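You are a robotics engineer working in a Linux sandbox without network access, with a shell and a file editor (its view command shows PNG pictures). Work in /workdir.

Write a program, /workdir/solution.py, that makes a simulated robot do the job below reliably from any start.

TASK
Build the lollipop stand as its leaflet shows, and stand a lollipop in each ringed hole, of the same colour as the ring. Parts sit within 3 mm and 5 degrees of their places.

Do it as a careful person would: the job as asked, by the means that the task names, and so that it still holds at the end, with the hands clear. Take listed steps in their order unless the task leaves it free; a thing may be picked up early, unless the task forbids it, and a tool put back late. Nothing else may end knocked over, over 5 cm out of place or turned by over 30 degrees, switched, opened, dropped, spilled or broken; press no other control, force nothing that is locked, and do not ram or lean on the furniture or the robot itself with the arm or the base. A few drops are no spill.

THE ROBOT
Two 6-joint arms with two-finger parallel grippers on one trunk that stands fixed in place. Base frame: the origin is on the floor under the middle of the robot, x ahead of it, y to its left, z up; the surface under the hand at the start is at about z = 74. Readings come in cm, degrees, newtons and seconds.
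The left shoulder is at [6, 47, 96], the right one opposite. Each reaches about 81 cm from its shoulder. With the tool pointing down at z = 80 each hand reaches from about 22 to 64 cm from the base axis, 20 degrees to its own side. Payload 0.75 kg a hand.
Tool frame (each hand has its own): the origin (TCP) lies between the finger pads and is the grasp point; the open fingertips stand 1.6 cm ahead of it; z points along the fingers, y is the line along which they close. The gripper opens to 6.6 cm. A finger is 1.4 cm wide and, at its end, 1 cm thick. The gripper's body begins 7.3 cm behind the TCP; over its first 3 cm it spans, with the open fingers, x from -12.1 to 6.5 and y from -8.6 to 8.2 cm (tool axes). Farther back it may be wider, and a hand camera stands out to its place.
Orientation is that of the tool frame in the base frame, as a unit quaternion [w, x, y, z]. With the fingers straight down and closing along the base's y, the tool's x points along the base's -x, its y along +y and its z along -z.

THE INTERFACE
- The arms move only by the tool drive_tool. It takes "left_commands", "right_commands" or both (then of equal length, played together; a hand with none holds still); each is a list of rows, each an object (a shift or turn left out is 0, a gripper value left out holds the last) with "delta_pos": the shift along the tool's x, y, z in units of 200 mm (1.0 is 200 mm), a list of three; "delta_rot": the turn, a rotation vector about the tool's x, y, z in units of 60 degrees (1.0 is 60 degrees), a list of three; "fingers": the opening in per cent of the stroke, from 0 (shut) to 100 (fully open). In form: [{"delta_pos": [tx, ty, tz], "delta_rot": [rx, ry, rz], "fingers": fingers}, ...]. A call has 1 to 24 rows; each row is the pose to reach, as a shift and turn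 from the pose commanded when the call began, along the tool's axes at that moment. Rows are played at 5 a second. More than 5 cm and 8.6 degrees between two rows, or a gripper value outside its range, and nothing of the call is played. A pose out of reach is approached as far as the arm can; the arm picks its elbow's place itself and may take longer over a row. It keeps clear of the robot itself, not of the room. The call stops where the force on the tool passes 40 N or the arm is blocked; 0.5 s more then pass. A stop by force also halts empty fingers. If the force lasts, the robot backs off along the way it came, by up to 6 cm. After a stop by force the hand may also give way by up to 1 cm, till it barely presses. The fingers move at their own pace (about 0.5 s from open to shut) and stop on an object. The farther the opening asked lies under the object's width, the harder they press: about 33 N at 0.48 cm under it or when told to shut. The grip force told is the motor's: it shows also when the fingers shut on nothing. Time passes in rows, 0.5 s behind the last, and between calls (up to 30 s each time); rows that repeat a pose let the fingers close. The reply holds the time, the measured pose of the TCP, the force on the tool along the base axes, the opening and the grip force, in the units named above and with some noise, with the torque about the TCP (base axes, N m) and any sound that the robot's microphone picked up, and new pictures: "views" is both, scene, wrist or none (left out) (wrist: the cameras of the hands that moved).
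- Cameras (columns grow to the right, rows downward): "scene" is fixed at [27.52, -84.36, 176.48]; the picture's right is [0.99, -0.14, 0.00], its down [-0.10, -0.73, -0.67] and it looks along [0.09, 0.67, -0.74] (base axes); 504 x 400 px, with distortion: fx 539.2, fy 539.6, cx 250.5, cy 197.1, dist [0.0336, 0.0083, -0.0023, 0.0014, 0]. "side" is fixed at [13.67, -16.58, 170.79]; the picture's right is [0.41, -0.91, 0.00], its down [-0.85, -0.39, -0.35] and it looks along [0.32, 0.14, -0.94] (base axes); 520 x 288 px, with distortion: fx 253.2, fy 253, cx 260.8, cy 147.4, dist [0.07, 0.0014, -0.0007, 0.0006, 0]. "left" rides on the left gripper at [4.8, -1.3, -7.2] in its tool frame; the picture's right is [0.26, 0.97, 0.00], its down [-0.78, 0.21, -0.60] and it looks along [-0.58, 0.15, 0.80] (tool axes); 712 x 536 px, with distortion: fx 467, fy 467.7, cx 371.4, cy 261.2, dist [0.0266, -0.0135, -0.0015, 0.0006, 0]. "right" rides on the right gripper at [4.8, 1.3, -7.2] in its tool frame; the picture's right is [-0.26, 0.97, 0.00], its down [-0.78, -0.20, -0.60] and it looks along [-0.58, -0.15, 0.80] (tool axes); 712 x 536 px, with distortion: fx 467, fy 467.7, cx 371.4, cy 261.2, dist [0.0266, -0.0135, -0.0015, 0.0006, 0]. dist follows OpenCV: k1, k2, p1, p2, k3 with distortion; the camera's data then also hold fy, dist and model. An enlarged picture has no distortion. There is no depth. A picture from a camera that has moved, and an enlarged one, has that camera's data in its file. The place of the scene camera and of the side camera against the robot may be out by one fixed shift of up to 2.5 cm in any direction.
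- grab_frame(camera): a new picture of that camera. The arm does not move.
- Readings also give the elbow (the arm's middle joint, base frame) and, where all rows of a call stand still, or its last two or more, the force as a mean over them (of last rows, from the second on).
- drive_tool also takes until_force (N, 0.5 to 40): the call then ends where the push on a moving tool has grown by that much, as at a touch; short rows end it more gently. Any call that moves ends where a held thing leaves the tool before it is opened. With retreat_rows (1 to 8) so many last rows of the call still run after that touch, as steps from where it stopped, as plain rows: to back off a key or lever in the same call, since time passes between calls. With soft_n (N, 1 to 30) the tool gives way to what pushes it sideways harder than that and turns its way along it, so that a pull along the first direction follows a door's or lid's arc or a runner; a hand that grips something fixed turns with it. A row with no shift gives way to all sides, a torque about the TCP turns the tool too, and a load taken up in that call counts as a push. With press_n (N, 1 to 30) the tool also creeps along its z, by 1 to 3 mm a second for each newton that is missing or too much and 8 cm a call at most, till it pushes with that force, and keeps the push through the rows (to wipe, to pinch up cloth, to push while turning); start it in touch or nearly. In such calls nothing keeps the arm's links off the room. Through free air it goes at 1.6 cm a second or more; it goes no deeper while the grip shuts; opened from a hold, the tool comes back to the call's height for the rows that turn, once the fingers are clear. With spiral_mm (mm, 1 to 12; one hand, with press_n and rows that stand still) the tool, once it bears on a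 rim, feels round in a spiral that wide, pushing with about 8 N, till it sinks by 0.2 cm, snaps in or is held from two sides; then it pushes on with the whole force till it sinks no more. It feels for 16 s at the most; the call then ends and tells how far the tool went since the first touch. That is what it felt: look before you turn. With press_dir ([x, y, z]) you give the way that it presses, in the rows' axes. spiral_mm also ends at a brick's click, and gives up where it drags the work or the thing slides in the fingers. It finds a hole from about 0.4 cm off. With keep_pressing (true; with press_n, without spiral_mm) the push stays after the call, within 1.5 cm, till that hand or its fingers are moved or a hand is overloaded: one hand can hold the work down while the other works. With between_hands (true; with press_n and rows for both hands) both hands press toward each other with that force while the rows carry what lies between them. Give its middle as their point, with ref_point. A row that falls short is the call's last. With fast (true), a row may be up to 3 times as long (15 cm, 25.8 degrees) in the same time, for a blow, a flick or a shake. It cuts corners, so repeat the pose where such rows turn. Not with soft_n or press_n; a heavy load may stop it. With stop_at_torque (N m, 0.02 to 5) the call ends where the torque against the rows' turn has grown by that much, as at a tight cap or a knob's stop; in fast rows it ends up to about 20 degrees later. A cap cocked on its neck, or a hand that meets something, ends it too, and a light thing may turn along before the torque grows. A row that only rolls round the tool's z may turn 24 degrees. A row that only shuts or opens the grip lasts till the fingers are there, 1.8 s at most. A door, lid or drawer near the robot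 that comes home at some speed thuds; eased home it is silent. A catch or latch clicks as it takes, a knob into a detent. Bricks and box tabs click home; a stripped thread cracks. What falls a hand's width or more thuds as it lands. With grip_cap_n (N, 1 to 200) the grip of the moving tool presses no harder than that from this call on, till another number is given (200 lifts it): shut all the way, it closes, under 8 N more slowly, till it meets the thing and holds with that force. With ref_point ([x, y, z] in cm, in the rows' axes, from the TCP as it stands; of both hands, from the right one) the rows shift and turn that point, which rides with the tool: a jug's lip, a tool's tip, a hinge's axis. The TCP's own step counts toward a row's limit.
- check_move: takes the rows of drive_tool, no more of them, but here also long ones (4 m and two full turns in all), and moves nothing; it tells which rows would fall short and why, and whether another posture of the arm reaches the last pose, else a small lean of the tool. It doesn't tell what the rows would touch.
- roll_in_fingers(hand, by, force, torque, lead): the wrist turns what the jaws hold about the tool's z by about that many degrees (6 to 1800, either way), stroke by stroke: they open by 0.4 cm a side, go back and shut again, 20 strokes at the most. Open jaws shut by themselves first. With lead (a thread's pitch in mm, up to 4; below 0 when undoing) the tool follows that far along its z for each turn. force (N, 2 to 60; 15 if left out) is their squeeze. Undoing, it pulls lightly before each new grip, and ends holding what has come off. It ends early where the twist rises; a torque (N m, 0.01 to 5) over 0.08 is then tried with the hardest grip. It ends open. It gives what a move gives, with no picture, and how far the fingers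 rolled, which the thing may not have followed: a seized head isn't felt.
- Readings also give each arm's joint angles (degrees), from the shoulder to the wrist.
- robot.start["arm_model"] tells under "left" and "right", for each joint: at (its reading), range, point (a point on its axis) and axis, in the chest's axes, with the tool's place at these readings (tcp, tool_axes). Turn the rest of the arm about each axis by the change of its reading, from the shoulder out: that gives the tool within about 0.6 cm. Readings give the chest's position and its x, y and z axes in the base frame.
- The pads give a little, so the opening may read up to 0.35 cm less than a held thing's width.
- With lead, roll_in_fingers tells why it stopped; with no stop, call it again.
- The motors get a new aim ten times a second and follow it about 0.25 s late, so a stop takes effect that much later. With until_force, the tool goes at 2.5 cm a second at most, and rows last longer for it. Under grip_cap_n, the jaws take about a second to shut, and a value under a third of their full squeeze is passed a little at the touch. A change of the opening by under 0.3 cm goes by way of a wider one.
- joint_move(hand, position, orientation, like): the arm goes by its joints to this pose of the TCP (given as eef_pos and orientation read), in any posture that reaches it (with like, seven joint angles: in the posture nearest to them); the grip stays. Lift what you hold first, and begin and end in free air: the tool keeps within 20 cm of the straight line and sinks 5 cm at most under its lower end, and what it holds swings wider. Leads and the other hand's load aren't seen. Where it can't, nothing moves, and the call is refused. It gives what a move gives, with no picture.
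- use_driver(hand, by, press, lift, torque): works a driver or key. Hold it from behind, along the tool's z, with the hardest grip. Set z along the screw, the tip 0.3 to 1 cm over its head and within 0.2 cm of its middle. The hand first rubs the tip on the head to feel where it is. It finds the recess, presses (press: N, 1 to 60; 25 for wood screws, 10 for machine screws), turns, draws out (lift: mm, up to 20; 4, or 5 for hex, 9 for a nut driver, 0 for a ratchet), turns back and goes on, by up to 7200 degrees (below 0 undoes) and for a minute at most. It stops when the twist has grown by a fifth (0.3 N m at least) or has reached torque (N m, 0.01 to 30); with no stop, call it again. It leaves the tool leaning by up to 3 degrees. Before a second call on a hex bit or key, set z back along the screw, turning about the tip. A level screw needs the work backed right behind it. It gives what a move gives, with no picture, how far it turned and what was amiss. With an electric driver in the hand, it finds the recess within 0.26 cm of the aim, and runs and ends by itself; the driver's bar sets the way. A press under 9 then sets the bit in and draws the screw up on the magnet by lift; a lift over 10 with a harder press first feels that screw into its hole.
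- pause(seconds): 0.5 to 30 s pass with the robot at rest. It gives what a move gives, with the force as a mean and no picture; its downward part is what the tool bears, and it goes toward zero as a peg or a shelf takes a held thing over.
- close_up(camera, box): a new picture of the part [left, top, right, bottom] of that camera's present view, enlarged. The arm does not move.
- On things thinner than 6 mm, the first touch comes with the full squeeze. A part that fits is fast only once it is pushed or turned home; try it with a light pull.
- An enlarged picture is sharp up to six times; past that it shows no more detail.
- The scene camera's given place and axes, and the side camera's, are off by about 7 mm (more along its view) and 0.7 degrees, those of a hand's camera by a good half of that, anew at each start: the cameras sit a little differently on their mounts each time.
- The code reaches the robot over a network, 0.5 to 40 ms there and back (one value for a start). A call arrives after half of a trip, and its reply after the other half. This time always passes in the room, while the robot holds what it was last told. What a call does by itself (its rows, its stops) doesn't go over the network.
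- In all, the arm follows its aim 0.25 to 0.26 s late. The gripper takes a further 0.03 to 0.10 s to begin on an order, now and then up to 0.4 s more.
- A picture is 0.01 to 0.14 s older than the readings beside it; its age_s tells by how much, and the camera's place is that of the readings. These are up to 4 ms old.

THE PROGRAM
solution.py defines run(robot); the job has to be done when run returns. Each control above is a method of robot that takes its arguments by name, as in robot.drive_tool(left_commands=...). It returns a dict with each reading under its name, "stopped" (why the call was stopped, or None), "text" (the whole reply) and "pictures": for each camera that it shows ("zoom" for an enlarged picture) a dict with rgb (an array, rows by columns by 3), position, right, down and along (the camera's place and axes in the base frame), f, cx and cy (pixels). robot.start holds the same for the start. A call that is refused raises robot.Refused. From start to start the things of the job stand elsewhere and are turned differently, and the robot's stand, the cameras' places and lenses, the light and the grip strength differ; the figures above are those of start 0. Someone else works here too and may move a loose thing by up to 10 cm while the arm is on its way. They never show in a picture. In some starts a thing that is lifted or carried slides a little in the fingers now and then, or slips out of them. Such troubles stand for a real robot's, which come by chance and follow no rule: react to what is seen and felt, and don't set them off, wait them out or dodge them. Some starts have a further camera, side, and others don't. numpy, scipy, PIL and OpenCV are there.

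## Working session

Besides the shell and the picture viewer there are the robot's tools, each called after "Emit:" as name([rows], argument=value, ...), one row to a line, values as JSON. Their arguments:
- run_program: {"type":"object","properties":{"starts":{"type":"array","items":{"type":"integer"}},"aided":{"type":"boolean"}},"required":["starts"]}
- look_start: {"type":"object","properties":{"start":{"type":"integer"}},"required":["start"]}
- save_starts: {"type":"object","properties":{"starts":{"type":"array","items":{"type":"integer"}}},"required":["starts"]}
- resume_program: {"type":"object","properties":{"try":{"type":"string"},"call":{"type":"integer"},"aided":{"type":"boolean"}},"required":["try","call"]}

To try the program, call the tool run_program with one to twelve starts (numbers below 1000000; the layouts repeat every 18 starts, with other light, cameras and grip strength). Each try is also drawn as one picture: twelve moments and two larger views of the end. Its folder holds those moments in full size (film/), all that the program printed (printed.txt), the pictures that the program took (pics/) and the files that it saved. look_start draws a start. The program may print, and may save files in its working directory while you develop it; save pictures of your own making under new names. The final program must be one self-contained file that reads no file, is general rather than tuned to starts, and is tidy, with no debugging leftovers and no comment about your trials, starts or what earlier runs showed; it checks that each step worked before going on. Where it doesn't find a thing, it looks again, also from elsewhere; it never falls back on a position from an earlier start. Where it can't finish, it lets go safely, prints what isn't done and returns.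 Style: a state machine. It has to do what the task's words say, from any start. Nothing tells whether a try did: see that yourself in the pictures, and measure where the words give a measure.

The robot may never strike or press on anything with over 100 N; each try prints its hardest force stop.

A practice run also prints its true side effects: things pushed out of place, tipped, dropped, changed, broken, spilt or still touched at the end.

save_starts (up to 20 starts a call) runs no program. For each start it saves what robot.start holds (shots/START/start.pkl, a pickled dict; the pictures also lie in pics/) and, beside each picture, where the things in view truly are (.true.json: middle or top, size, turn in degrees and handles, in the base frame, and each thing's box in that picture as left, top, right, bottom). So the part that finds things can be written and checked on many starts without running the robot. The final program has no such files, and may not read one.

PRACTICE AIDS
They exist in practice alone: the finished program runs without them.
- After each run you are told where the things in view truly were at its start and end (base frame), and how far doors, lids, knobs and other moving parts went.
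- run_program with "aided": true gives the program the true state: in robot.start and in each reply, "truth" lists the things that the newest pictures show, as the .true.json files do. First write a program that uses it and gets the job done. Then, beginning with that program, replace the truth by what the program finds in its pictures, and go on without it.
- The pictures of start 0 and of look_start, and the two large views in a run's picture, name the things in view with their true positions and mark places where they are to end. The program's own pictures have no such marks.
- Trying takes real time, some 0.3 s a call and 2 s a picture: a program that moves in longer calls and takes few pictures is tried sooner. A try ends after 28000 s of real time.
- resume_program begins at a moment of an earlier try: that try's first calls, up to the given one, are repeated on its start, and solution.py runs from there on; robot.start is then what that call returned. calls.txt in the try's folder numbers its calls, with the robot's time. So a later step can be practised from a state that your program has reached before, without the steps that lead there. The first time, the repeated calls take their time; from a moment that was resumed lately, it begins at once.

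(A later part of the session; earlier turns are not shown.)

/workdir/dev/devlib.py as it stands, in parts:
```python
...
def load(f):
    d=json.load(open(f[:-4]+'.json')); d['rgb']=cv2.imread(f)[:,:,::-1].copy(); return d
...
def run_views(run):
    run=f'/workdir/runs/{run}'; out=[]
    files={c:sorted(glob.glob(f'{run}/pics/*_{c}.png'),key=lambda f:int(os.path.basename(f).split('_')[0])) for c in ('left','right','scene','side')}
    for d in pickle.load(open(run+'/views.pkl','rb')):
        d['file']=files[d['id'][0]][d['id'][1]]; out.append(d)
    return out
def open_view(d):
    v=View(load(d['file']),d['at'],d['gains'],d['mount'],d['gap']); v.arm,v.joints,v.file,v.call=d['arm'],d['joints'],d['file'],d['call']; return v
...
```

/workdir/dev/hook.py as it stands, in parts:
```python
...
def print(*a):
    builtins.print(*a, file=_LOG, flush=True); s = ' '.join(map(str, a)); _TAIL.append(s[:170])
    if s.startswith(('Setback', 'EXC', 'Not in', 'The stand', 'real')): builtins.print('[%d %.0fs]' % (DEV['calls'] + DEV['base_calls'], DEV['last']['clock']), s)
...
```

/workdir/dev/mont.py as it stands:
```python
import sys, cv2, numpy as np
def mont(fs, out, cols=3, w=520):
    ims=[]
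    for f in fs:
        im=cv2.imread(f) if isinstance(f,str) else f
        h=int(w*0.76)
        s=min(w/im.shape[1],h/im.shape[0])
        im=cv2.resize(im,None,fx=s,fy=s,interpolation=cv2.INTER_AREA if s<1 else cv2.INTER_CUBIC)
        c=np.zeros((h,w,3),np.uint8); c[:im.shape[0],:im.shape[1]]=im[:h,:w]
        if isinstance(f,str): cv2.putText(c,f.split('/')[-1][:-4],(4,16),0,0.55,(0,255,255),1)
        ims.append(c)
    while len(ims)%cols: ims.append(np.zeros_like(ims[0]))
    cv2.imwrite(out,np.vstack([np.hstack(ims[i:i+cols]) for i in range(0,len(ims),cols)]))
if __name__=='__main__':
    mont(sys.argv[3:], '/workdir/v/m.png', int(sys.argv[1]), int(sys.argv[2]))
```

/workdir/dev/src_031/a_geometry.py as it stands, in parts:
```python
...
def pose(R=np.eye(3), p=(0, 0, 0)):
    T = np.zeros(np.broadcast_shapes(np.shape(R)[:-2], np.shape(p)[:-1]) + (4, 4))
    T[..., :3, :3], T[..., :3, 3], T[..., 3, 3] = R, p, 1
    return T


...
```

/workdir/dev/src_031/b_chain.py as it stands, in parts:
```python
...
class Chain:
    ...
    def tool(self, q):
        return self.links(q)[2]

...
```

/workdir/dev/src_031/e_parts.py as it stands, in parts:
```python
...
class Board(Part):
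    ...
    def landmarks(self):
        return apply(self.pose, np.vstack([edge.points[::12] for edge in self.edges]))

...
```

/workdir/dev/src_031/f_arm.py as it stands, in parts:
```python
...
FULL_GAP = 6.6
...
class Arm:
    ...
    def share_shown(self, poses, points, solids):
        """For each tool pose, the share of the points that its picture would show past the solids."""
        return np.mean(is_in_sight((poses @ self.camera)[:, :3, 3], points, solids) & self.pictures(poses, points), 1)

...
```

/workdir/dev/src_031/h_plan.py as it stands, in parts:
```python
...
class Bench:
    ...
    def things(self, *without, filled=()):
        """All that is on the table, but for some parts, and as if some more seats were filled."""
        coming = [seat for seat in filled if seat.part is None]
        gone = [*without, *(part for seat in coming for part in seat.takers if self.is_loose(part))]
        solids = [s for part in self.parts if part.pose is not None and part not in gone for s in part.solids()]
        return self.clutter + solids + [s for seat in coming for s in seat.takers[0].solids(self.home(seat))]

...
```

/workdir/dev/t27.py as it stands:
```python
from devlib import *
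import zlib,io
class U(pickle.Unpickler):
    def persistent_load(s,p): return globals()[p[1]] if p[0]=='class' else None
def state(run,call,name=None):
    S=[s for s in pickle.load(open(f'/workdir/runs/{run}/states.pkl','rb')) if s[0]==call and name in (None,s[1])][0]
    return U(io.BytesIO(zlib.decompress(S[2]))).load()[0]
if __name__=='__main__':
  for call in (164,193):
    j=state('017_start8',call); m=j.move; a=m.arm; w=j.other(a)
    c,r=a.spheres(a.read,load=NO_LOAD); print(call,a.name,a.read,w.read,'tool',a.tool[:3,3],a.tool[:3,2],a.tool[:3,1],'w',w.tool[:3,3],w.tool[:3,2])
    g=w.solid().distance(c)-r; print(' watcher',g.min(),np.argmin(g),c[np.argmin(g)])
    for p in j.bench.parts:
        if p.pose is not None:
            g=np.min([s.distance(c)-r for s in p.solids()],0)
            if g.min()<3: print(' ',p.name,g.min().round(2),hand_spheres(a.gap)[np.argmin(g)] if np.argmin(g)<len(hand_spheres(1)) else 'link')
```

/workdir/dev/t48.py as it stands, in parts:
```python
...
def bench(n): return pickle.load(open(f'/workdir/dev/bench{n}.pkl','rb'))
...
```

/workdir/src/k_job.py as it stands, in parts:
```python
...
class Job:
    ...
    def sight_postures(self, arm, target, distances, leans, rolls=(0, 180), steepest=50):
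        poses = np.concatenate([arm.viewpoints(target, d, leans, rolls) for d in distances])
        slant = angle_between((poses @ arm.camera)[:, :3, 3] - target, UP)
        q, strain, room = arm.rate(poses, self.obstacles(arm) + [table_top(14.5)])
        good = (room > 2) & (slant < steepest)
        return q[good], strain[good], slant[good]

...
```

```bash
cd /workdir; cat src/h_plan.py
```

```text
# ---------------------------------------------------------------- planning

WORLD = np.eye(4)
ROBOT_BODY = block(WORLD, (-30, 18), (-60, 60), (0, 83.5))
DETOUR, NUDGE = 5.0, 4.0  # the costs of laying a part down on the way, and of rolling it aside


def table_top(height):
    return block(WORLD, (10, 120), (-100, 100), (0, TABLE + height))


@dataclass(eq=False)
class Seat:
    """A place on a board, the points where the part goes in, the parts that may go there, and the one that is there."""
    name: str
    board: Board
    place: np.ndarray
    mouths: list
    takers: list
    part: Part = None

    def entries(self):
        return apply(self.board.pose, self.mouths)

    def offsets(self, at, home):
        """How far a part is from its home, at each point where it goes in."""
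        return apply(at @ inv(home), self.entries()) - self.entries()


@dataclass
class Take:
    """The ways in which an arm can take a part by a hold: the part's poses in the tool, and their costs."""
    arm: Arm
    part: Part
    hold: Hold
    helds: np.ndarray
    costs: np.ndarray

    def only(self, rows):
        return Take(self.arm, self.part, self.hold, self.helds[rows], self.costs[rows])


@dataclass(order=True)
class Move:
    """An arm takes a part, held at a pose in its tool, to a goal: into a seat or, without one, onto the table.

    Instead it may nudge the part, by sweeping the open fingers along their closing line, or straighten it.
    """
    cost: float
    arm: Arm = field(default=None, compare=False)
    part: Part = field(default=None, compare=False)
    hold: Hold = field(default=None, compare=False)
    held: np.ndarray = field(default=None, compare=False)
    goal: np.ndarray = field(default=None, compare=False)
    seat: Seat = field(default=None, compare=False)
    action: str = field(default='grasp', compare=False)
    sweep: float = field(default=0.0, compare=False)


NO_MOVE = Move(np.inf)


def is_above_table(tools, gap):
    spheres = hand_spheres(gap)
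    return np.min(apply(tools, spheres[:, :3])[..., 2] - spheres[:, 3], -1) > TABLE - 0.3


class Bench:
    """What is known of the things on the table, and the choice of the next move."""

    def __init__(self, arms):
        self.arms = arms
        self.base, self.shelf, self.sign = base, shelf, sign = Base('base'), Shelf('shelf'), Sign('sign')
        self.posts = [Post('post'), Post('post')]
        lollipops = {colour: Lollipop(colour) for colour in (*shelf.rings, *base.rings, 'brown')}
        self.lollipops = list(lollipops.values())
        self.parts = [base, shelf, sign, *self.posts, *self.lollipops]
        pins = [(*xy, 2 * Post.half + Post.pin) for xy in base.holes]
        slot = [(shelf.slot[0], y, 0) for y in (-Sign.half_tab, Sign.half_tab)]
        self.steps = [
            [Seat('post', base, shift(*xy, Post.half), [(*xy, 0)], self.posts) for xy in base.holes],
            [Seat('shelf', base, shift(base.holes[0][0], 0, 2 * Post.half + shelf.size[2]), pins, [shelf])],
            [Seat('sign', shelf, shift(*shelf.slot, Sign.tab - Sign.depth), slot, [sign])],
            *([Seat(lollipops[colour].name, board, shift(*xy, Lollipop.length - Lollipop.depth), [(*xy, 0)],
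                    [lollipops[colour]]) for colour, xy in board.rings.items()] for board in (shelf, base))]
        self.seats = [seat for step in self.steps for seat in step]
        self.table, self.clutter, self.marked = None, [], None
        self.within_reach, self.failures = set(), []

    def is_loose(self, part):
        return part is not self.base and all(seat.part is not part for seat in self.seats)

    def is_at_hand(self, part):
        return part.pose is not None and self.is_loose(part)

    def filled(self):
        return sum(seat.part is not None for seat in self.seats)

    def missing(self):
        return [part for part in self.parts if part.pose is None]

    def home(self, seat):
        """Where a seat's part is to be, also while the shelf is not yet up."""
        if self.is_loose(seat.board):
            return self.home(self.steps[1][0]) @ seat.place
        return seat.board.pose @ seat.place

    def move_stand(self, board, seen):
        """Shifts the base and all that is built on it over the table, so that a board comes to where it was seen."""
        turn = rz(heading(seen[:3, 0]) - heading(board.pose[:3, 0]))
        change = pose(turn, (seen[:3, 3] - turn @ board.pose[:3, 3]) * [1, 1, 0])
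        for part in self.parts:
            if not self.is_loose(part):
                part.pose = change @ part.pose
        return change

    def find_parts(self, views):
        """Maps the table and finds all that is loose on it, but for a part that is known to be half in its seat."""
        self.table, self.clutter, self.within_reach = TableMap(self.base.pose, views), [], set()
        for part in self.parts:
            if self.is_loose(part) and not self.is_at_a_seat(part):
                part.pose = None

        def is_free(point):
            return clearance(point[None], 0, [*self.things(), self.table.leaflet]) > 0.3
        for part in self.missing():
            if part is self.shelf:
                fits = filter(None, (find_board(part, view, TABLE + part.size[2]) for view in views))
                part.pose = max(fits, key=Fit.matched, default=NOT_FOUND).pose
            elif part is self.sign:
                part.pose = find_sign(part, self.table).pose
            else:
                part.pose = (find_post if part in self.posts else find_lollipop)(part, self.table, is_free).pose
        self.clutter, self.marked = self.table.clutter(self.things())

    def bare_outline(self, part, at):
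        """A part's outline at a pose, without what the other things hide of it."""
        solids = self.things(part)

        def outline(eye):
            edges = part.outline(eye)
            points = apply(at, np.vstack([edge.points for edge in edges]))
            hidden = ~is_in_sight(apply(at, [eye]), points, solids)[0]
            return list(map(Edge.without, edges, np.split(hidden, np.cumsum([len(edge.points) for edge in edges]))))
        return outline

    def sight(self, seat, part, at, views):
        """Fits a part that is thought to be in a seat, at about this pose."""
        mouth, outline = inv(at) @ pose(p=seat.entries().mean(0)), self.bare_outline(part, at)
        leans = pose(rx([0, 3.5, -3.5, 0, 0]) @ ry([0, 0, 0, 3.5, -3.5]))
        fits = (fit_outline(outline, views, at, doubt(2.5, (0.1, 0.1, 0.5), mouth), (22, 14, 9, 6, 4), start=start)
                for start in at @ mouth @ leans @ inv(mouth))
        return max(fits, key=Fit.matched)

    def is_home(self, seat, part, fit, most_rise=0.4):
        """Whether a fit shows the part upright and all the way down in its seat."""
        home = self.home(seat) @ part.turns
        home = home[np.argmin(norm(rotvec((inv(home) @ fit.pose)[:, :3, :3])))]
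        offsets, tilt = seat.offsets(fit.pose, home), angle_between(fit.pose[:3, 2], home[:3, 2])
        dev_print('     home?', seat.name, offsets.ravel(), tilt)
        return part.is_seen(fit) and tilt < 8 and norm(offsets[:, :2]).max() < 0.8 and offsets[:, 2].max() < most_rise

    def check_seats(self, views):
        """Checks the filled seats that are in view and bear nothing else; those not in order count as empty again."""
        filled = [seat for seat in self.seats if seat.part]
        bearing = self.posts * (not self.is_loose(self.shelf)) + [seat.board for seat in filled]
        for seat in filled:
            part = seat.part
            if part not in bearing:
                part.pose = self.home(seat)
                fit = self.sight(seat, part, part.pose, views)
                if fit.seen() >= part.telling and not self.is_home(seat, part, fit):
                    part.pose, seat.part = fit.pose if part.is_seen(fit) else None, None

    def lean(self, views):
        """By how many degrees the sign leans backward in its slot."""
        seat = self.steps[2][0]
        fit = self.sight(seat, self.sign, self.home(seat), views)
        return 90 - angle_between(fit.pose[:3, 2], self.shelf.pose[:3, 0])

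    def is_at_a_seat(self, part):
        return part.pose is not None and any(norm(part.pose[:3, 3] - self.home(seat)[:3, 3]) < 2
                                             for seat in self.seats if part in seat.takers)

    def solids(self, *without, filled=()):
        return [ROBOT_BODY, table_top(-0.4), *self.things(*without, filled=filled)]

    def things(self, *without, filled=()):
        """All that is on the table, but for some parts, and as if some more seats were filled."""
        coming = [seat for seat in filled if seat.part is None]
        gone = [*without, *(part for seat in coming for part in seat.takers if self.is_loose(part))]
        solids = [s for part in self.parts if part.pose is not None and part not in gone for s in part.solids()]
        return self.clutter + solids + [s for seat in coming for s in seat.takers[0].solids(self.home(seat))]

    def takes(self, part, at, hold, solids, for_seat=False):
        """How each arm can take a part at a pose by a hold."""
        helds = part.grips(at, hold)
        lean = angle_between(helds[:, 2, :3] @ at[:3, :3].T, -UP)
        costs = hold.cost + (part.grip_cost(helds) if for_seat else (lean / 40) ** 2)
        near = [solid for solid in solids if solid.distance(at[None, :3, 3])[0] < 12]
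        tools, tips, body = at @ inv(helds), hand_spheres(hold.opening)[:12], part.spheres()
        settled = apply(tools @ part.settled(helds, hold), body[:, :3])
        least = min(clearance(apply(at, body[:, :3]), body[:, 3], near), 0) - 0.3
        usable = (np.isfinite(costs) & (clearance(apply(tools, tips[:, :3]), tips[:, 3], near) > 0.1)
                  & (clearance(settled, body[:, 3], near) > least))
        for arm in self.arms:
            take = Take(arm, part, hold, helds[usable], costs[usable])
            take.costs += self.mishaps(take) + arm.access(tools[usable], solids + part.solids(at), hold.opening)
            if np.isfinite(take.costs).any():
                yield take.only(np.isfinite(take.costs))

    def mishaps(self, take):
        """An extra cost for the grips that are like one that has failed."""
        return sum(1.5 * (norm(to_twist(inv(failed.held) @ take.helds) / [8, 8, 8, 1, 1, 1]) < 1.5)
                   for failed in self.failures if failed.part is take.part and failed.arm is take.arm and len(take.helds))

    def taking_cost(self, part, at, holds, solids):
        return min((take.costs.min() for hold in holds for take in self.takes(part, at, hold, solids)), default=np.inf)

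    def setting(self, take, seat, solids):
        """The best of these ways to hold a part, for bringing it into its seat."""
        order = np.argsort(take.costs)
        kinds = np.round(np.column_stack([12 * take.helds[order, :3, 2], take.helds[order, :3, 3]]))
        if isinstance(take.part, Rod):
            take = take.only(order[np.unique(kinds, axis=0, return_index=True)[1]])
        goals = self.home(seat) @ take.part.turns
        costs = take.costs[:, None] + np.zeros(len(goals))
        cost, (i, j) = take.arm.cheapest(shift(z=take.part.drop) @ goals @ inv(take.helds)[:, None], costs,
                                         solids + take.part.solids(goals[0]), take.hold.release)
        return Move(cost, take.arm, take.part, take.hold, take.helds[i], goals[j], seat)

    def laying(self, take, spots, spot_costs):
        """The best of these ways to hold a part, for laying it down on one of the spots."""
        part, helds = take.part, take.part.settled(take.helds, take.hold)
        tools = shift(z=TABLE) @ part.resting @ part.turns @ inv(helds)[:, None]
        tilts = np.abs(tools[..., 2, 1]) + (tools[..., 2, 2] > -0.3)
        pairs = np.arange(len(tools)), np.argmin(tilts, 1)
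        rows = np.flatnonzero((tilts[pairs] < 0.1) & is_above_table(tools[pairs], take.hold.release))
        rows = rows[np.argsort(take.costs[rows])[:60]]
        if not len(rows) or not len(spots):
            return NO_MOVE
        goals = spots[:, None] @ part.turns[pairs[1][rows]]
        cost, (i, j) = take.arm.cheapest(goals @ inv(helds[rows]), spot_costs[:, None] + take.costs[rows],
                                         self.solids(part), take.hold.release)
        return Move(cost + DETOUR, take.arm, part, take.hold, take.helds[rows[j]], goals[i, j])

    def letting_go(self, move):
        """The move that brings a held part, turned as it is, just above a bare place on the table."""
        arm, part = move.arm, move.part
        centres, radii = arm.spheres(arm.read)
        points = self.table.points[6:-6:4, 6:-6:4].reshape(-1, 3)
        points = points[clearance(points[:, None], 0, self.things(part) + [self.marked]) > 5]
        tools = pose(arm.tool[:3, :3], points + (arm.tool[2, 3] - np.min(centres[:, 2] - radii)) * UP)
        cost, (i,) = arm.cheapest(tools, norm(points - arm.tool[:3, 3]) / 40, self.solids(part), move.hold.release)
        return Move(cost, arm, part, move.hold, move.held, tools[i] @ move.held)

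    def spots(self, part):
        """Poses in which a part could lie on bare table, and what the lack of room around each costs."""
        points = self.table.points[6:-6:5, 6:-6:5].reshape(-1, 1, 3)
        spots = (pose(rz(np.arange(0, 360, 20)), points) @ part.resting).reshape(-1, 4, 4)
        spheres = part.spheres()
        centres = apply(spots, spheres[:, :3])
        room = clearance(centres, spheres[:, 3], self.things(part) + [self.marked])
        good = (room > 1.5) & self.table.covers(centres, 2).all(1)
        away = norm(spots[good, :2, 3] - self.base.pose[:2, 3]) / 40
        return spots[good], np.clip(4 - room[good], 0, 4) ** 2 / 8 + away ** 2

    def onward(self, part, seat, spots, solids):
        """For each spot, the cost of taking a part from there into its seat."""
        rest, hold = shift(z=TABLE) @ part.resting, part.holds[0]
        helds = part.grips(rest, hold)
        costs = np.where(is_above_table(rest @ inv(helds), hold.opening), part.grip_cost(helds), np.inf)
        best = np.full(len(spots), np.inf)
        for arm in self.arms:
            take = Take(arm, part, hold, helds, costs)
            for move in sorted(self.setting(take.only([i]), seat, solids) for i in np.argsort(costs)[:12])[:3]:
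                if move < NO_MOVE:
                    best = np.minimum(best, move.cost + arm.access(spots @ inv(move.held), solids, hold.opening))
        return best

    def direct(self, part, seat):
        """The best move of a part straight into its seat."""
        solids = self.solids(part)
        return min((self.setting(take, seat, solids) for hold in part.holds if hold.for_seat
                    for take in self.takes(part, part.pose, hold, solids, True)), default=NO_MOVE)

    def staged(self, part, seat, filled=()):
        """The best move that lays a part where it can be taken well for its seat, once some more seats are filled."""
        best = NO_MOVE
        if part.resting is not None:
            spots, costs = self.spots(part)
            costs += self.onward(part, seat, spots, self.solids(part, filled=filled))
            spots, costs = spots[np.isfinite(costs)], costs[np.isfinite(costs)]
            for hold in part.holds:
                if len(spots) and DETOUR + costs.min() + hold.cost + 1 < best.cost:
                    takes = self.takes(part, part.pose, hold, self.solids(part))
                    best = min([best, *(self.laying(take, spots, costs) for take in takes)])
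        return best

    def nudge(self, lollipop):
        """The best sweep of the open fingertips across a lollipop's head that rolls it to where it can be taken."""
        hold, head, solids, body = lollipop.straddle, lollipop.pose[:3, 3], self.solids(lollipop), lollipop.spheres()
        lean, flip, height = grid(np.arange(-42, 43, 6), (1, -1), (0.3, 0.9))
        least = min(clearance(apply(lollipop.pose, body[:, :3]), body[:, 3], solids), 0.3) - 0.2
        moves = []
        for azimuth, sweep in itertools.product(range(0, 360, 15), (1.5, 2.3, 3.5)):
            way = rz(azimuth)[:, 0]
            goal = lollipop.rolled((sweep - 0.5) * way)
            if clearance(apply(goal, body[:, :3]), body[:, 3], solids) > least:
                R = tool_axes(azimuth - 90 * flip, lean, 180)
                lift = height + np.abs(R[:, 2]) @ (0.7, 0, 0.5)
                tools = pose(R, head + lift[:, None] * UP - 1.1 * R[:, :, 2])
                for arm in self.arms:
                    costs = (arm.access(tools, solids + lollipop.solids(), hold.opening) + height + sweep / 4
                             + arm.access(pose(p=sweep * way) @ tools, solids, hold.opening) + (lean / 40) ** 2)
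                    tool = tools[np.argmin(costs)]
                    moves.append(Move(costs.min() / 2, arm, lollipop, hold, inv(tool) @ lollipop.pose, goal,
                                      action='nudge', sweep=sweep * (way @ tool[:3, 1])))
        for move in moves:
            move.cost += 3 * max(2 - clearance(move.goal[None, :3, 3], lollipop.radius, self.things(lollipop)), 0)
        moves = [move for move in sorted(moves)[:12] if move < NO_MOVE]
        for move in moves:
            move.cost += NUDGE + min(self.taking_cost(lollipop, move.goal, lollipop.holds[:4], solids), 15)
        return min(moves, default=NO_MOVE)

    def straightening(self, lean):
        """The best sweep of one finger that pushes the top of the leaning sign a little past upright."""
        sign, hold, home = self.sign, self.sign.straddle, self.home(self.steps[2][0])
        pivot, sweep = shift(z=Sign.depth / 2 - Sign.tab), -2.0 * np.sign(lean)
        sign.pose = home @ pivot @ pose(ry(lean)) @ inv(pivot)
        start = home @ shift(x=np.sign(sweep) * ((hold.opening - hold.width) / 2 + 0.18) - sweep)
        moves = []
        for take in self.takes(sign, start, hold, self.solids(sign), True):
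            held = take.helds[np.argmin(take.costs)]
            moves.append(Move(take.costs.min(), take.arm, sign, hold, held @ inv(start) @ sign.pose, home,
                              action='straighten', sweep=sweep * held[1, 0]))
        return min(moves, default=NO_MOVE)

    def best(self, part, seat):
        move = self.direct(part, seat)
        return move if move.cost < DETOUR else min(move, self.staged(part, seat))

    def clearing(self, stand):
        """A move that lays out a lollipop which would be hard to take once the stand is up, if there is one."""
        stuck = []
        for seat in self.seats:
            part = seat.takers[0]
            if part in self.lollipops and self.is_at_hand(part) and part not in self.within_reach:
                solids = self.solids(part, filled=stand)
                if not self.is_behind(part) and self.taking_cost(part, part.pose, part.holds[:1], solids) < 1.5:
                    self.within_reach.add(part)
                    continue
                move = self.staged(part, seat, stand)
                if move < NO_MOVE:
                    return move
                stuck.append(part)
        return min(map(self.nudge, stuck), default=NO_MOVE)

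    def next_move(self):
        """The next move in the leaflet's order."""
        empty = [seat for seat in self.seats if seat.part is None]
        stand = [seat for seat in empty if seat.takers[0] not in self.lollipops]
        step = next(step for step in self.steps if empty[0] in step)

        def moves():
            if stand:
                yield self.clearing(stand)
            for seat in filter(empty.__contains__, step):
                yield min((self.best(part, seat) for part in seat.takers if self.is_at_hand(part)), default=NO_MOVE)
            yield from (self.nudge(part) for seat in step for part in seat.takers
                        if part in self.lollipops and self.is_at_hand(part))
        return next((move for move in moves() if move < NO_MOVE), NO_MOVE)

    def is_behind(self, part):
        x, y, _ = apply(inv(self.base.pose), part.pose[:3, 3])
        return x > 0 and abs(y) < Base.size[1] / 2 + 5
```

```bash
cd /workdir; cat src/f_arm.py
```

```text
# ---------------------------------------------------------------- an arm

FULL_GAP = 6.6
APPROACH, LIFT = 5.0, 4.0
NO_LOAD = np.zeros((0, 4))
# joint travel that surely gets a joint through its friction, and how far a moving joint trails its command
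JOINT_SLACK = np.array([0.8, 1.4, 1.2, 1.0, 0.9, 1.0])
JOINT_TRAIL = np.array([0.22, 0.5, 0.5, 0.25, 0.35, 0.45])
# how far each joint gives way, in degrees for a newton metre, and the weights it bears at elbow, wrist and tool
JOINT_GIVE = np.array([1.0, 0.25, 0.25, 1.0, 1.2, 2.0])
WEIGHTS = np.array([6.6, 5.1, 1.7])
# how far the joints' zeros, the arm's mounting and the camera's mounting may be out
ERROR_SPREAD = np.r_[[3.0] * 6, 0.4, 0.4, 0.01, [0.4] * 3, [0.4] * 3, [0.4] * 3]


class Setback(Exception):
    """A step did not work."""


class Arm:
    """One arm with its gripper and camera. Joint angles are as read; poses are the calibrated, true ones."""

    def __init__(self, robot, name):
        start = robot.start
        self.robot, self.name, self.other = robot, name, None
        self.side = 1 if name == 'left' else -1
        self.geometry = start['arm_model'][name], np.array(start['chest position'])
        self.nominal = Chain(*self.geometry)
        self.take(start)
        self.command, self.in_step = self.read, False
        self.told_camera = inv(self.nominal.tool(self.read)) @ told_pose(self.picture)
        self.calibrate(np.zeros(len(ERROR_SPREAD)))
        self.gains = white_balance(self.picture['rgb'])
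        self.lens = View(self.picture, np.eye(4), self.gains, self.camera, FULL_GAP)
        self.trail, self.lead, self.sense = np.zeros((2, 6)), np.zeros(6), np.ones(6)
        self.load = NO_LOAD

    def calibrate(self, errors):
        self.errors = errors
        self.chain = Chain(*self.geometry, errors[:12])
        self.camera = from_twist(errors[12:]) @ self.told_camera

    def take(self, reply):
        w, x, y, z = reply[self.name + '_orientation']
        told = pose(Rotation.from_quat([x, y, z, w]).as_matrix(), reply[self.name + '_eef_pos'])
        self.read = self.nominal.joints(told)
        self.gap, self.posture = reply[self.name + '_finger_gap'], reply[self.name + '_joint angles']
        self.force = np.array(reply[self.name + '_wrist_force'])
        self.picture = reply['pictures'].get(self.name) if reply.get('pictures') else None

    @property
    def tool(self):
        return self.chain.tool(self.read)

    def view(self):
        if self.picture is None:
            self.picture = self.robot.grab_frame(camera=self.name)['pictures'][self.name]
        view = View(self.picture, self.tool @ self.camera, self.gains, self.camera, self.gap)
        view.arm, view.joints, self.picture = self.name, self.read, None
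        return view

    # -- what it can reach

    def strain(self, q):
        """How awkward a posture is: 0 at ease, infinite beyond what the arm does well."""
        room = np.minimum(q - self.chain.low, self.chain.high - q).min(-1)
        elbow, wrist = q[..., 2] - self.chain.bend, q[..., 4]
        margins = np.stack([(room - 2) / 18, (elbow - 20) / 35, (wrist - 12) / 20, (108 - wrist) / 15], -1)
        strain = np.sum(np.maximum(1 - margins, 0) ** 2, -1)
        return np.where(np.all(margins > 0, -1), strain, np.inf)

    def spheres(self, q, gap=None, load=None):
        """Centres and radii of spheres that fill the arm and what it holds."""
        elbow, wrist, T = self.chain.links(q)
        hand = np.vstack([hand_spheres(self.gap if gap is None else gap), self.load if load is None else load])
        links = [wrist + t * (elbow - wrist) for t in (0.15, 0.3, 0.45, 0.6, 0.8, 1.0)]
        links += [elbow + t * (self.chain.shoulder - elbow) for t in (0.2, 0.4, 0.6)]
        centres = np.concatenate([apply(T, hand[:, :3]), np.stack(links, -2)], -2)
        return centres, np.r_[hand[:, 3], [4.5] * len(links)]

    def solid(self, q=None):
        """The arm as an obstacle to the other one."""
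        return Cloud(*self.spheres(self.read if q is None else q))

    def rate(self, poses, solids, gap=None, load=None):
        """Joint angles, strain and clearance for tool poses."""
        q = self.chain.joints(poses)
        strain = self.strain(q)
        room = np.full(strain.shape, -np.inf)
        within = np.isfinite(strain)
        if within.any():
            room[within] = clearance(*self.spheres(q[within], gap, load), solids)
        return q, strain, room

    def access(self, poses, solids, gap, least=0.1):
        """The cost of using tool poses, coming along the fingers and going straight up; infinite where it can't."""
        costs = np.zeros(poses.shape[:-2])
        for weight, back, up in ((1, 0, 0), (0.3, APPROACH, 0), (0.3, 0, LIFT), (0.1, APPROACH / 2, 0)):
            left = np.isfinite(costs)
            _, strain, room = self.rate(shift(z=up) @ poses[left] @ shift(z=-back), solids, gap, NO_LOAD)
            costs[left] += weight * np.where(room > least, strain + 2 * np.clip(1 - room, 0, 1) ** 2, np.inf)
        return costs

    def cheapest(self, poses, costs, solids, gap):
        """The least sum of the given cost and that of access, and the index of the pose that has it."""
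        bounds = (costs + self.strain(self.chain.joints(poses))).ravel()
        order, best = np.argsort(bounds), (np.inf, 0)
        for first in range(0, min(len(order), 6000), 150):
            batch = order[first:first + 150]
            if not bounds[batch[0]] < best[0]:
                break
            sums = costs.ravel()[batch] + self.access(poses.reshape(-1, 4, 4)[batch], solids, gap)
            best = min(best, (sums.min(), batch[np.argmin(sums)]))
        return best[0], np.unravel_index(best[1], costs.shape)

    # -- moving

    def order_for(self, q):
        """The tool pose to command so that the joints, sagging under the arm's weight, come to rest at q."""
        elbow, wrist, T = self.nominal.links(q[..., None, :] + 0.01 * np.eye(7, 6))
        energy = np.stack([elbow[..., 2], wrist[..., 2], T[..., 2, 3]], -1) @ WEIGHTS / 100
        return self.nominal.tool(q + JOINT_GIVE * (energy[..., :6] - energy[..., 6:]) / math.radians(0.01))

    def divide(self, path, step=4.2, turn=7.5):
        """The joint path after its first point, cut into pieces short enough for a row."""
        pieces = []
        for a, b in zip(path, path[1:]):
            count = 1
            while True:
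                T = self.nominal.tool(np.linspace(a, b, count + 1))
                twists = to_twist(inv(T[:-1]) @ T[1:])
                excess = max(norm(twists[:, :3]).max() / turn, norm(twists[:, 3:]).max() / step,
                             np.abs(b - a).max() / count / 12)
                if excess <= 1:
                    break
                count = math.ceil(count * excess)
            pieces.extend(np.linspace(a, b, count + 1)[1:])
        return np.array(pieces)

    def play(self, path, gap=None, look=False):
        """Commands the joints along a path; a stop on the way is a setback."""
        steps = self.divide([self.command, *path])
        for first in range(0, len(steps), 24):
            part = steps[first:first + 24]
            twists = to_twist(inv(self.order_for(self.command)) @ self.order_for(part))
            rows = [{'delta_pos': (x[3:] / 20).tolist(), 'delta_rot': (x[:3] / 60).tolist()} for x in twists]
            if gap is not None:
                rows[0]['fingers'] = float(np.clip(100 * gap / FULL_GAP, 0, 100))
            views = 'wrist' if look and first + 24 >= len(steps) else 'none'
            reply = self.call(self.robot.drive_tool, **{self.name + '_commands': rows}, views=views)
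            stopped = reply['stopped'] or (np.abs(part[-1] - self.read).max() > 12 and 'it fell short')
            self.command = part[-1]
            if stopped or 'out of reach' in reply['text']:
                self.command, self.in_step = self.read, False
            if stopped:
                raise Setback(f'the {self.name} arm stopped ({stopped})')

    def call(self, control, **arguments):
        try:
            reply = control(**arguments)
        except self.robot.Refused as refusal:
            raise Setback(f'a move of the {self.name} arm was refused ({refusal})') from None
        self.take(reply)
        self.other.take(reply)
        return reply

    def set_gap(self, gap):
        self.play([self.command] * 2, gap)

    def get_in_step(self):
        """At first and after a stop the commanded pose is uncertain; a joint move sets it anew."""
        T = self.order_for(self.read)
        x, y, z, w = Rotation.from_matrix(T[:3, :3]).as_quat()
        self.command = self.read
        self.call(self.robot.joint_move, hand=self.name, position=T[:3, 3].tolist(), orientation=[w, x, y, z],
                  like=list(self.posture))
        self.in_step = True

    def route(self, goal, solids, gap):
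        """A joint path to the goal that keeps clear of the solids, lifting the hand on the way where needed."""
        def tightness(path):
            """By how much a path lacks the room that is wished for; infinite if it would touch something."""
            q = np.vstack([path[0], self.divide(path, 2.0, 6.0)])
            centres, radii = self.spheres(q, gap)
            room = clearance(centres, radii, solids)
            way = np.r_[0, np.cumsum(norm(np.diff(centres[:, 0], axis=0)))]
            wished = np.minimum(np.minimum(room[0] + 0.15 * way, room[-1] + 0.15 * (way[-1] - way)) - 0.4, 2.5)
            within = np.all((q[1:] > self.chain.low + 1) & (q[1:] < self.chain.high - 1)) and q[1:, 4].min() > 8
            return np.max(wished - room) if within and np.all(room > np.minimum(wished, 0.3)) else np.inf

        def lifted(q, height):
            raised = self.chain.joints(shift(z=height) @ self.chain.tool(q))
            near = np.isfinite(self.strain(raised)) and np.abs(raised - q).max() < 60
            return raised if near else q + height * np.array([0, -1.3, 0.4, 0, 0, 0])

        def paths():
            yield [goal]
            for a, b in sorted(itertools.product((0, 4, 9, 16, 25), repeat=2), key=sum)[1:]:
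                yield [lifted(self.command, a), lifted(goal, b), goal]
            for _ in range(150):
                a, b = lifted(self.command, chance.uniform(0, 20)), lifted(goal, chance.uniform(0, 20))
                yield [a, (a + b) / 2 + chance.normal([0, -20, 10, 0, 0, 0], [15, 12, 15, 20, 10, 30]), b, goal]

        chance, tried = np.random.default_rng(0), []
        for path in paths():
            tried.append((tightness([self.command, *path]), path))
            if tried[-1][0] <= 0:
                break
        lack, path = min(tried, key=lambda entry: entry[0])
        if not np.isfinite(lack):
            raise Setback(f'the {self.name} arm has no clear way')
        return path

    def travel(self, goal, solids, gap=None, look=False):
        """Goes to a posture through free air, easing off at the end."""
        steps = self.divide([self.command, *self.route(goal, solids, max(self.gap, gap or 0))])
        last = steps[-1] - (steps[-2] if len(steps) > 1 else self.command)
        self.play([*steps[:-1], *(steps[-1] - last * share for share in (0.35, 0.1, 0))], gap, look)
        if not self.in_step:
            self.get_in_step()
            self.play([goal] * 2, look=look)

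    def joints(self, T):
        q = self.chain.joints(T)
        if not np.all((q > self.chain.low + 1) & (q < self.chain.high - 1)) or q[..., 4].min() < 6:
            raise Setback(f'a pose is out of the reach of the {self.name} arm')
        return q

    def slide(self, T, look=False):
        """Moves the tool along a straight line; the joints' friction is allowed for, but nothing is corrected."""
        count = max(2, math.ceil(norm(T[:3, 3] - self.tool[:3, 3])))
        q = self.joints(np.array([blend(self.tool, T, t) for t in np.linspace(0, 1, count + 1)]))
        if np.abs(np.diff(q, axis=0)).max() > 40:
            raise Setback(f'the wrist of the {self.name} arm would flip')
        lead = JOINT_TRAIL * np.clip((q[-1] - q[0]) / 0.5, -1, 1)
        self.play([*(q[1:] + lead), q[-1] + lead], look=look)

    def arrive(self, T, back, learn=0.7, look=False):
        """Comes onto a pose from a little way back with every joint in motion, and learns how they trail.

        Returns whether it is in free air there; if not, it stops pressing on what it touches.
        """
        goal = self.joints(T)
        way = self.joints(pose(p=back) @ T) - goal
        self.sense = np.where(np.abs(way) > 0.2, np.sign(way), self.sense)
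        side = (self.sense > 0).astype(int), np.arange(6)
        self.lead = self.trail[side] - self.sense * JOINT_TRAIL
        shares = np.array([(1, 1), (1, 1), (1, 1), (0.9, 0.5), (0.6, 0.2), (0.3, 0.07), (0.1, 0.02), (0, 0)])
        self.play(goal + self.lead + shares @ [way, self.sense * JOINT_SLACK], look=look)
        is_free, miss = norm(self.force) < 12, norm(self.tool[:3, 3] - T[:3, 3])
        if not is_free:
            self.play([self.read] * 2, look=look)
        if miss > 1.2:
            raise Setback(f'something holds up the {self.name} hand')
        step = learn * is_free * np.clip(goal - self.read, -0.7, 0.7)
        self.trail[side] = np.clip(self.trail[side] + step, -1.5, 1.5)
        return is_free

    def glide(self, T):
        """Goes on slowly from an arrival to a pose nearby."""
        way = self.joints(T) - self.read
        trail = np.where(way > 0, self.trail[0], self.trail[1]) + JOINT_TRAIL * np.sign(way)
        lead = self.lead + np.minimum(np.abs(way) / 0.3, 1) * (trail - self.lead)
        self.play(self.read + lead + way * np.linspace(0, 1, 10)[:, None])

    def bear(self, T, forces, point):
        """Goes on from an arrival to a pose, and there bears on a point with one force after another."""
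        goal = self.joints(T)
        moved = apply(self.chain.tool(goal + 0.01 * np.eye(6)) @ inv(T), [point])[:, 0] - point
        torques = np.asarray(forces, float) @ moved.T / math.radians(0.01) / 100
        self.play(goal + self.lead + JOINT_GIVE * torques)

    def pictures(self, poses, points):
        """For each tool pose and point, whether it is in the picture beside the open fingers."""
        return self.lens.sample(self.lens.pixels(apply(inv(poses @ self.camera), points)))[1]

    def share_shown(self, poses, points, solids):
        """For each tool pose, the share of the points that its picture would show past the solids."""
        return np.mean(is_in_sight((poses @ self.camera)[:, :3, 3], points, solids) & self.pictures(poses, points), 1)

    def viewpoints(self, target, distance, leans, rolls=(0, 180)):
        """Tool poses from which the camera looks at the target."""
        ahead = heading(target - self.chain.shoulder)
        R = tool_axes(*grid(ahead + np.arange(-75, 76, 15), leans, rolls))
        sight = self.camera[:3, :3] @ unit([0, -0.12, 1])
        return pose(R, target - R @ (self.camera[:3, 3] + distance * sight))
```

```bash
cd /workdir/dev; cat devlib.py; cat > t64.py <<'EOF'
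from t27 import *
import tracemalloc, resource
run=sys.argv[1]; S=pickle.load(open(f'/workdir/runs/{run}/states.pkl','rb'))
def meas(label,f):
    tracemalloc.start(); t=time.process_time(); out=f(); p=tracemalloc.get_traced_memory()[1]; tracemalloc.stop(); print(label,'peak %.0f MB, %.1f s'%(p/1e6,time.process_time()-t)); return out
RV=run_views(run)
def lens(j):
    for a in j.arms:
        d=dict([d for d in RV if d['id'] and d['id'][0]==a.name][0]); d['gap']=FULL_GAP; d['at']=np.eye(4)
        a.lens=open_view(d)
    return j
for c,name,_ in S:
    if name=='insert':
        j=lens(state(run,c,name))
        if not isinstance(j.move.part,Lollipop): meas(f'{c} lookouts {j.move.part.name}',j.lookouts)
j=lens(state(run,[s[0] for s in S if s[1]=='inspect'][0],'inspect')); a=j.arms[0]
def f():
    pts=np.vstack([b.landmarks() for b in (j.base,j.bench.shelf)]); q,s,sl=j.sight_postures(a,j.base.pose[:3,3],(34,40,46),np.arange(-15,76,10)); return a.share_shown(a.chain.tool(q),pts,j.bench.things())
meas('look_at',f)
print('maxrss',resource.getrusage(resource.RUSAGE_SELF).ru_maxrss/1e3)
EOF
python3 t64.py 032_start130
```

```text
import json, pickle, glob, os, sys, time
for _f in sorted(glob.glob('/workdir/src/*.py')):
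    exec(compile(open(_f).read(), _f, 'exec'))
from mont import mont
np.set_printoptions(precision=2,suppress=True,linewidth=200)
def load(f):
    d=json.load(open(f[:-4]+'.json')); d['rgb']=cv2.imread(f)[:,:,::-1].copy(); return d
def rpose(r,h):
    w,x,y,z=r[h+'_orientation']
    return pose(Rotation.from_quat([x,y,z,w]).as_matrix(),r[h+'_eef_pos'])
def bgr(v): return np.clip(v.rgb,0,255).astype(np.uint8)[:,:,::-1].copy()
def ortho(v,T,x0,x1,y0,y1,s,z=0):
    xs=np.arange(x1,x0,-1/s); ys=np.arange(y1,y0,-1/s)
    Y,X=np.meshgrid(ys,xs)
    uv=v.project(apply(T,np.stack([X,Y,np.full_like(X,z)],-1))).astype(np.float32)
    return cv2.remap(bgr(v),uv[...,0],uv[...,1],cv2.INTER_CUBIC)
def draw(v,outline,T,im=None,reach=2,scale=1):
    im=cv2.resize(bgr(v),None,fx=scale,fy=scale,interpolation=cv2.INTER_CUBIC) if im is None else im
    L=inv(v.at)@T
    for e in [e for e in outline(inv(L)[:3,3]) if len(e.points)]:
        px,n,seen,found=seek_edge(v,L,e,reach); uv=v.pixels(apply(L,e.points))
        for p,o,s,f in zip(uv,px,seen,found):
            c=(0,255,0) if f and np.linalg.norm(p-o)<1.2 else (0,0,255) if s else (255,0,0)
            if np.abs(p).max()<3000: cv2.circle(im,tuple(np.round(((p+.5)*scale-.5)*8).astype(int)),8,c,-1,cv2.LINE_AA,3)
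    return im
def last_run(): return sorted(glob.glob('/workdir/runs/*'))[-1]
def shot(s): return pickle.load(open(f'/workdir/shots/{s}/start.pkl','rb'))
def truth(s):
    T={}
    for f in glob.glob(f'/workdir/shots/{s}/pics/*.true.json'):
        for t in json.load(open(f))['things']: T[(t['name'],tuple(t['centre']))]=t
    return list(T.values())
def run_views(run):
    run=f'/workdir/runs/{run}'; out=[]
    files={c:sorted(glob.glob(f'{run}/pics/*_{c}.png'),key=lambda f:int(os.path.basename(f).split('_')[0])) for c in ('left','right','scene','side')}
    for d in pickle.load(open(run+'/views.pkl','rb')):
        d['file']=files[d['id'][0]][d['id'][1]]; out.append(d)
    return out
def open_view(d):
    v=View(load(d['file']),d['at'],d['gains'],d['mount'],d['gap']); v.arm,v.joints,v.file,v.call=d['arm'],d['joints'],d['file'],d['call']; return v
dev_print = lambda *a: None if a[0].strip()=="?" else print(*a)
72 lookouts post peak 156 MB, 0.9 s
94 lookouts post peak 94 MB, 0.4 s
118 lookouts shelf peak 304 MB, 1.6 s
140 lookouts sign peak 384 MB, 1.7 s
look_at peak 27 MB, 0.3 s
maxrss 591.7
```

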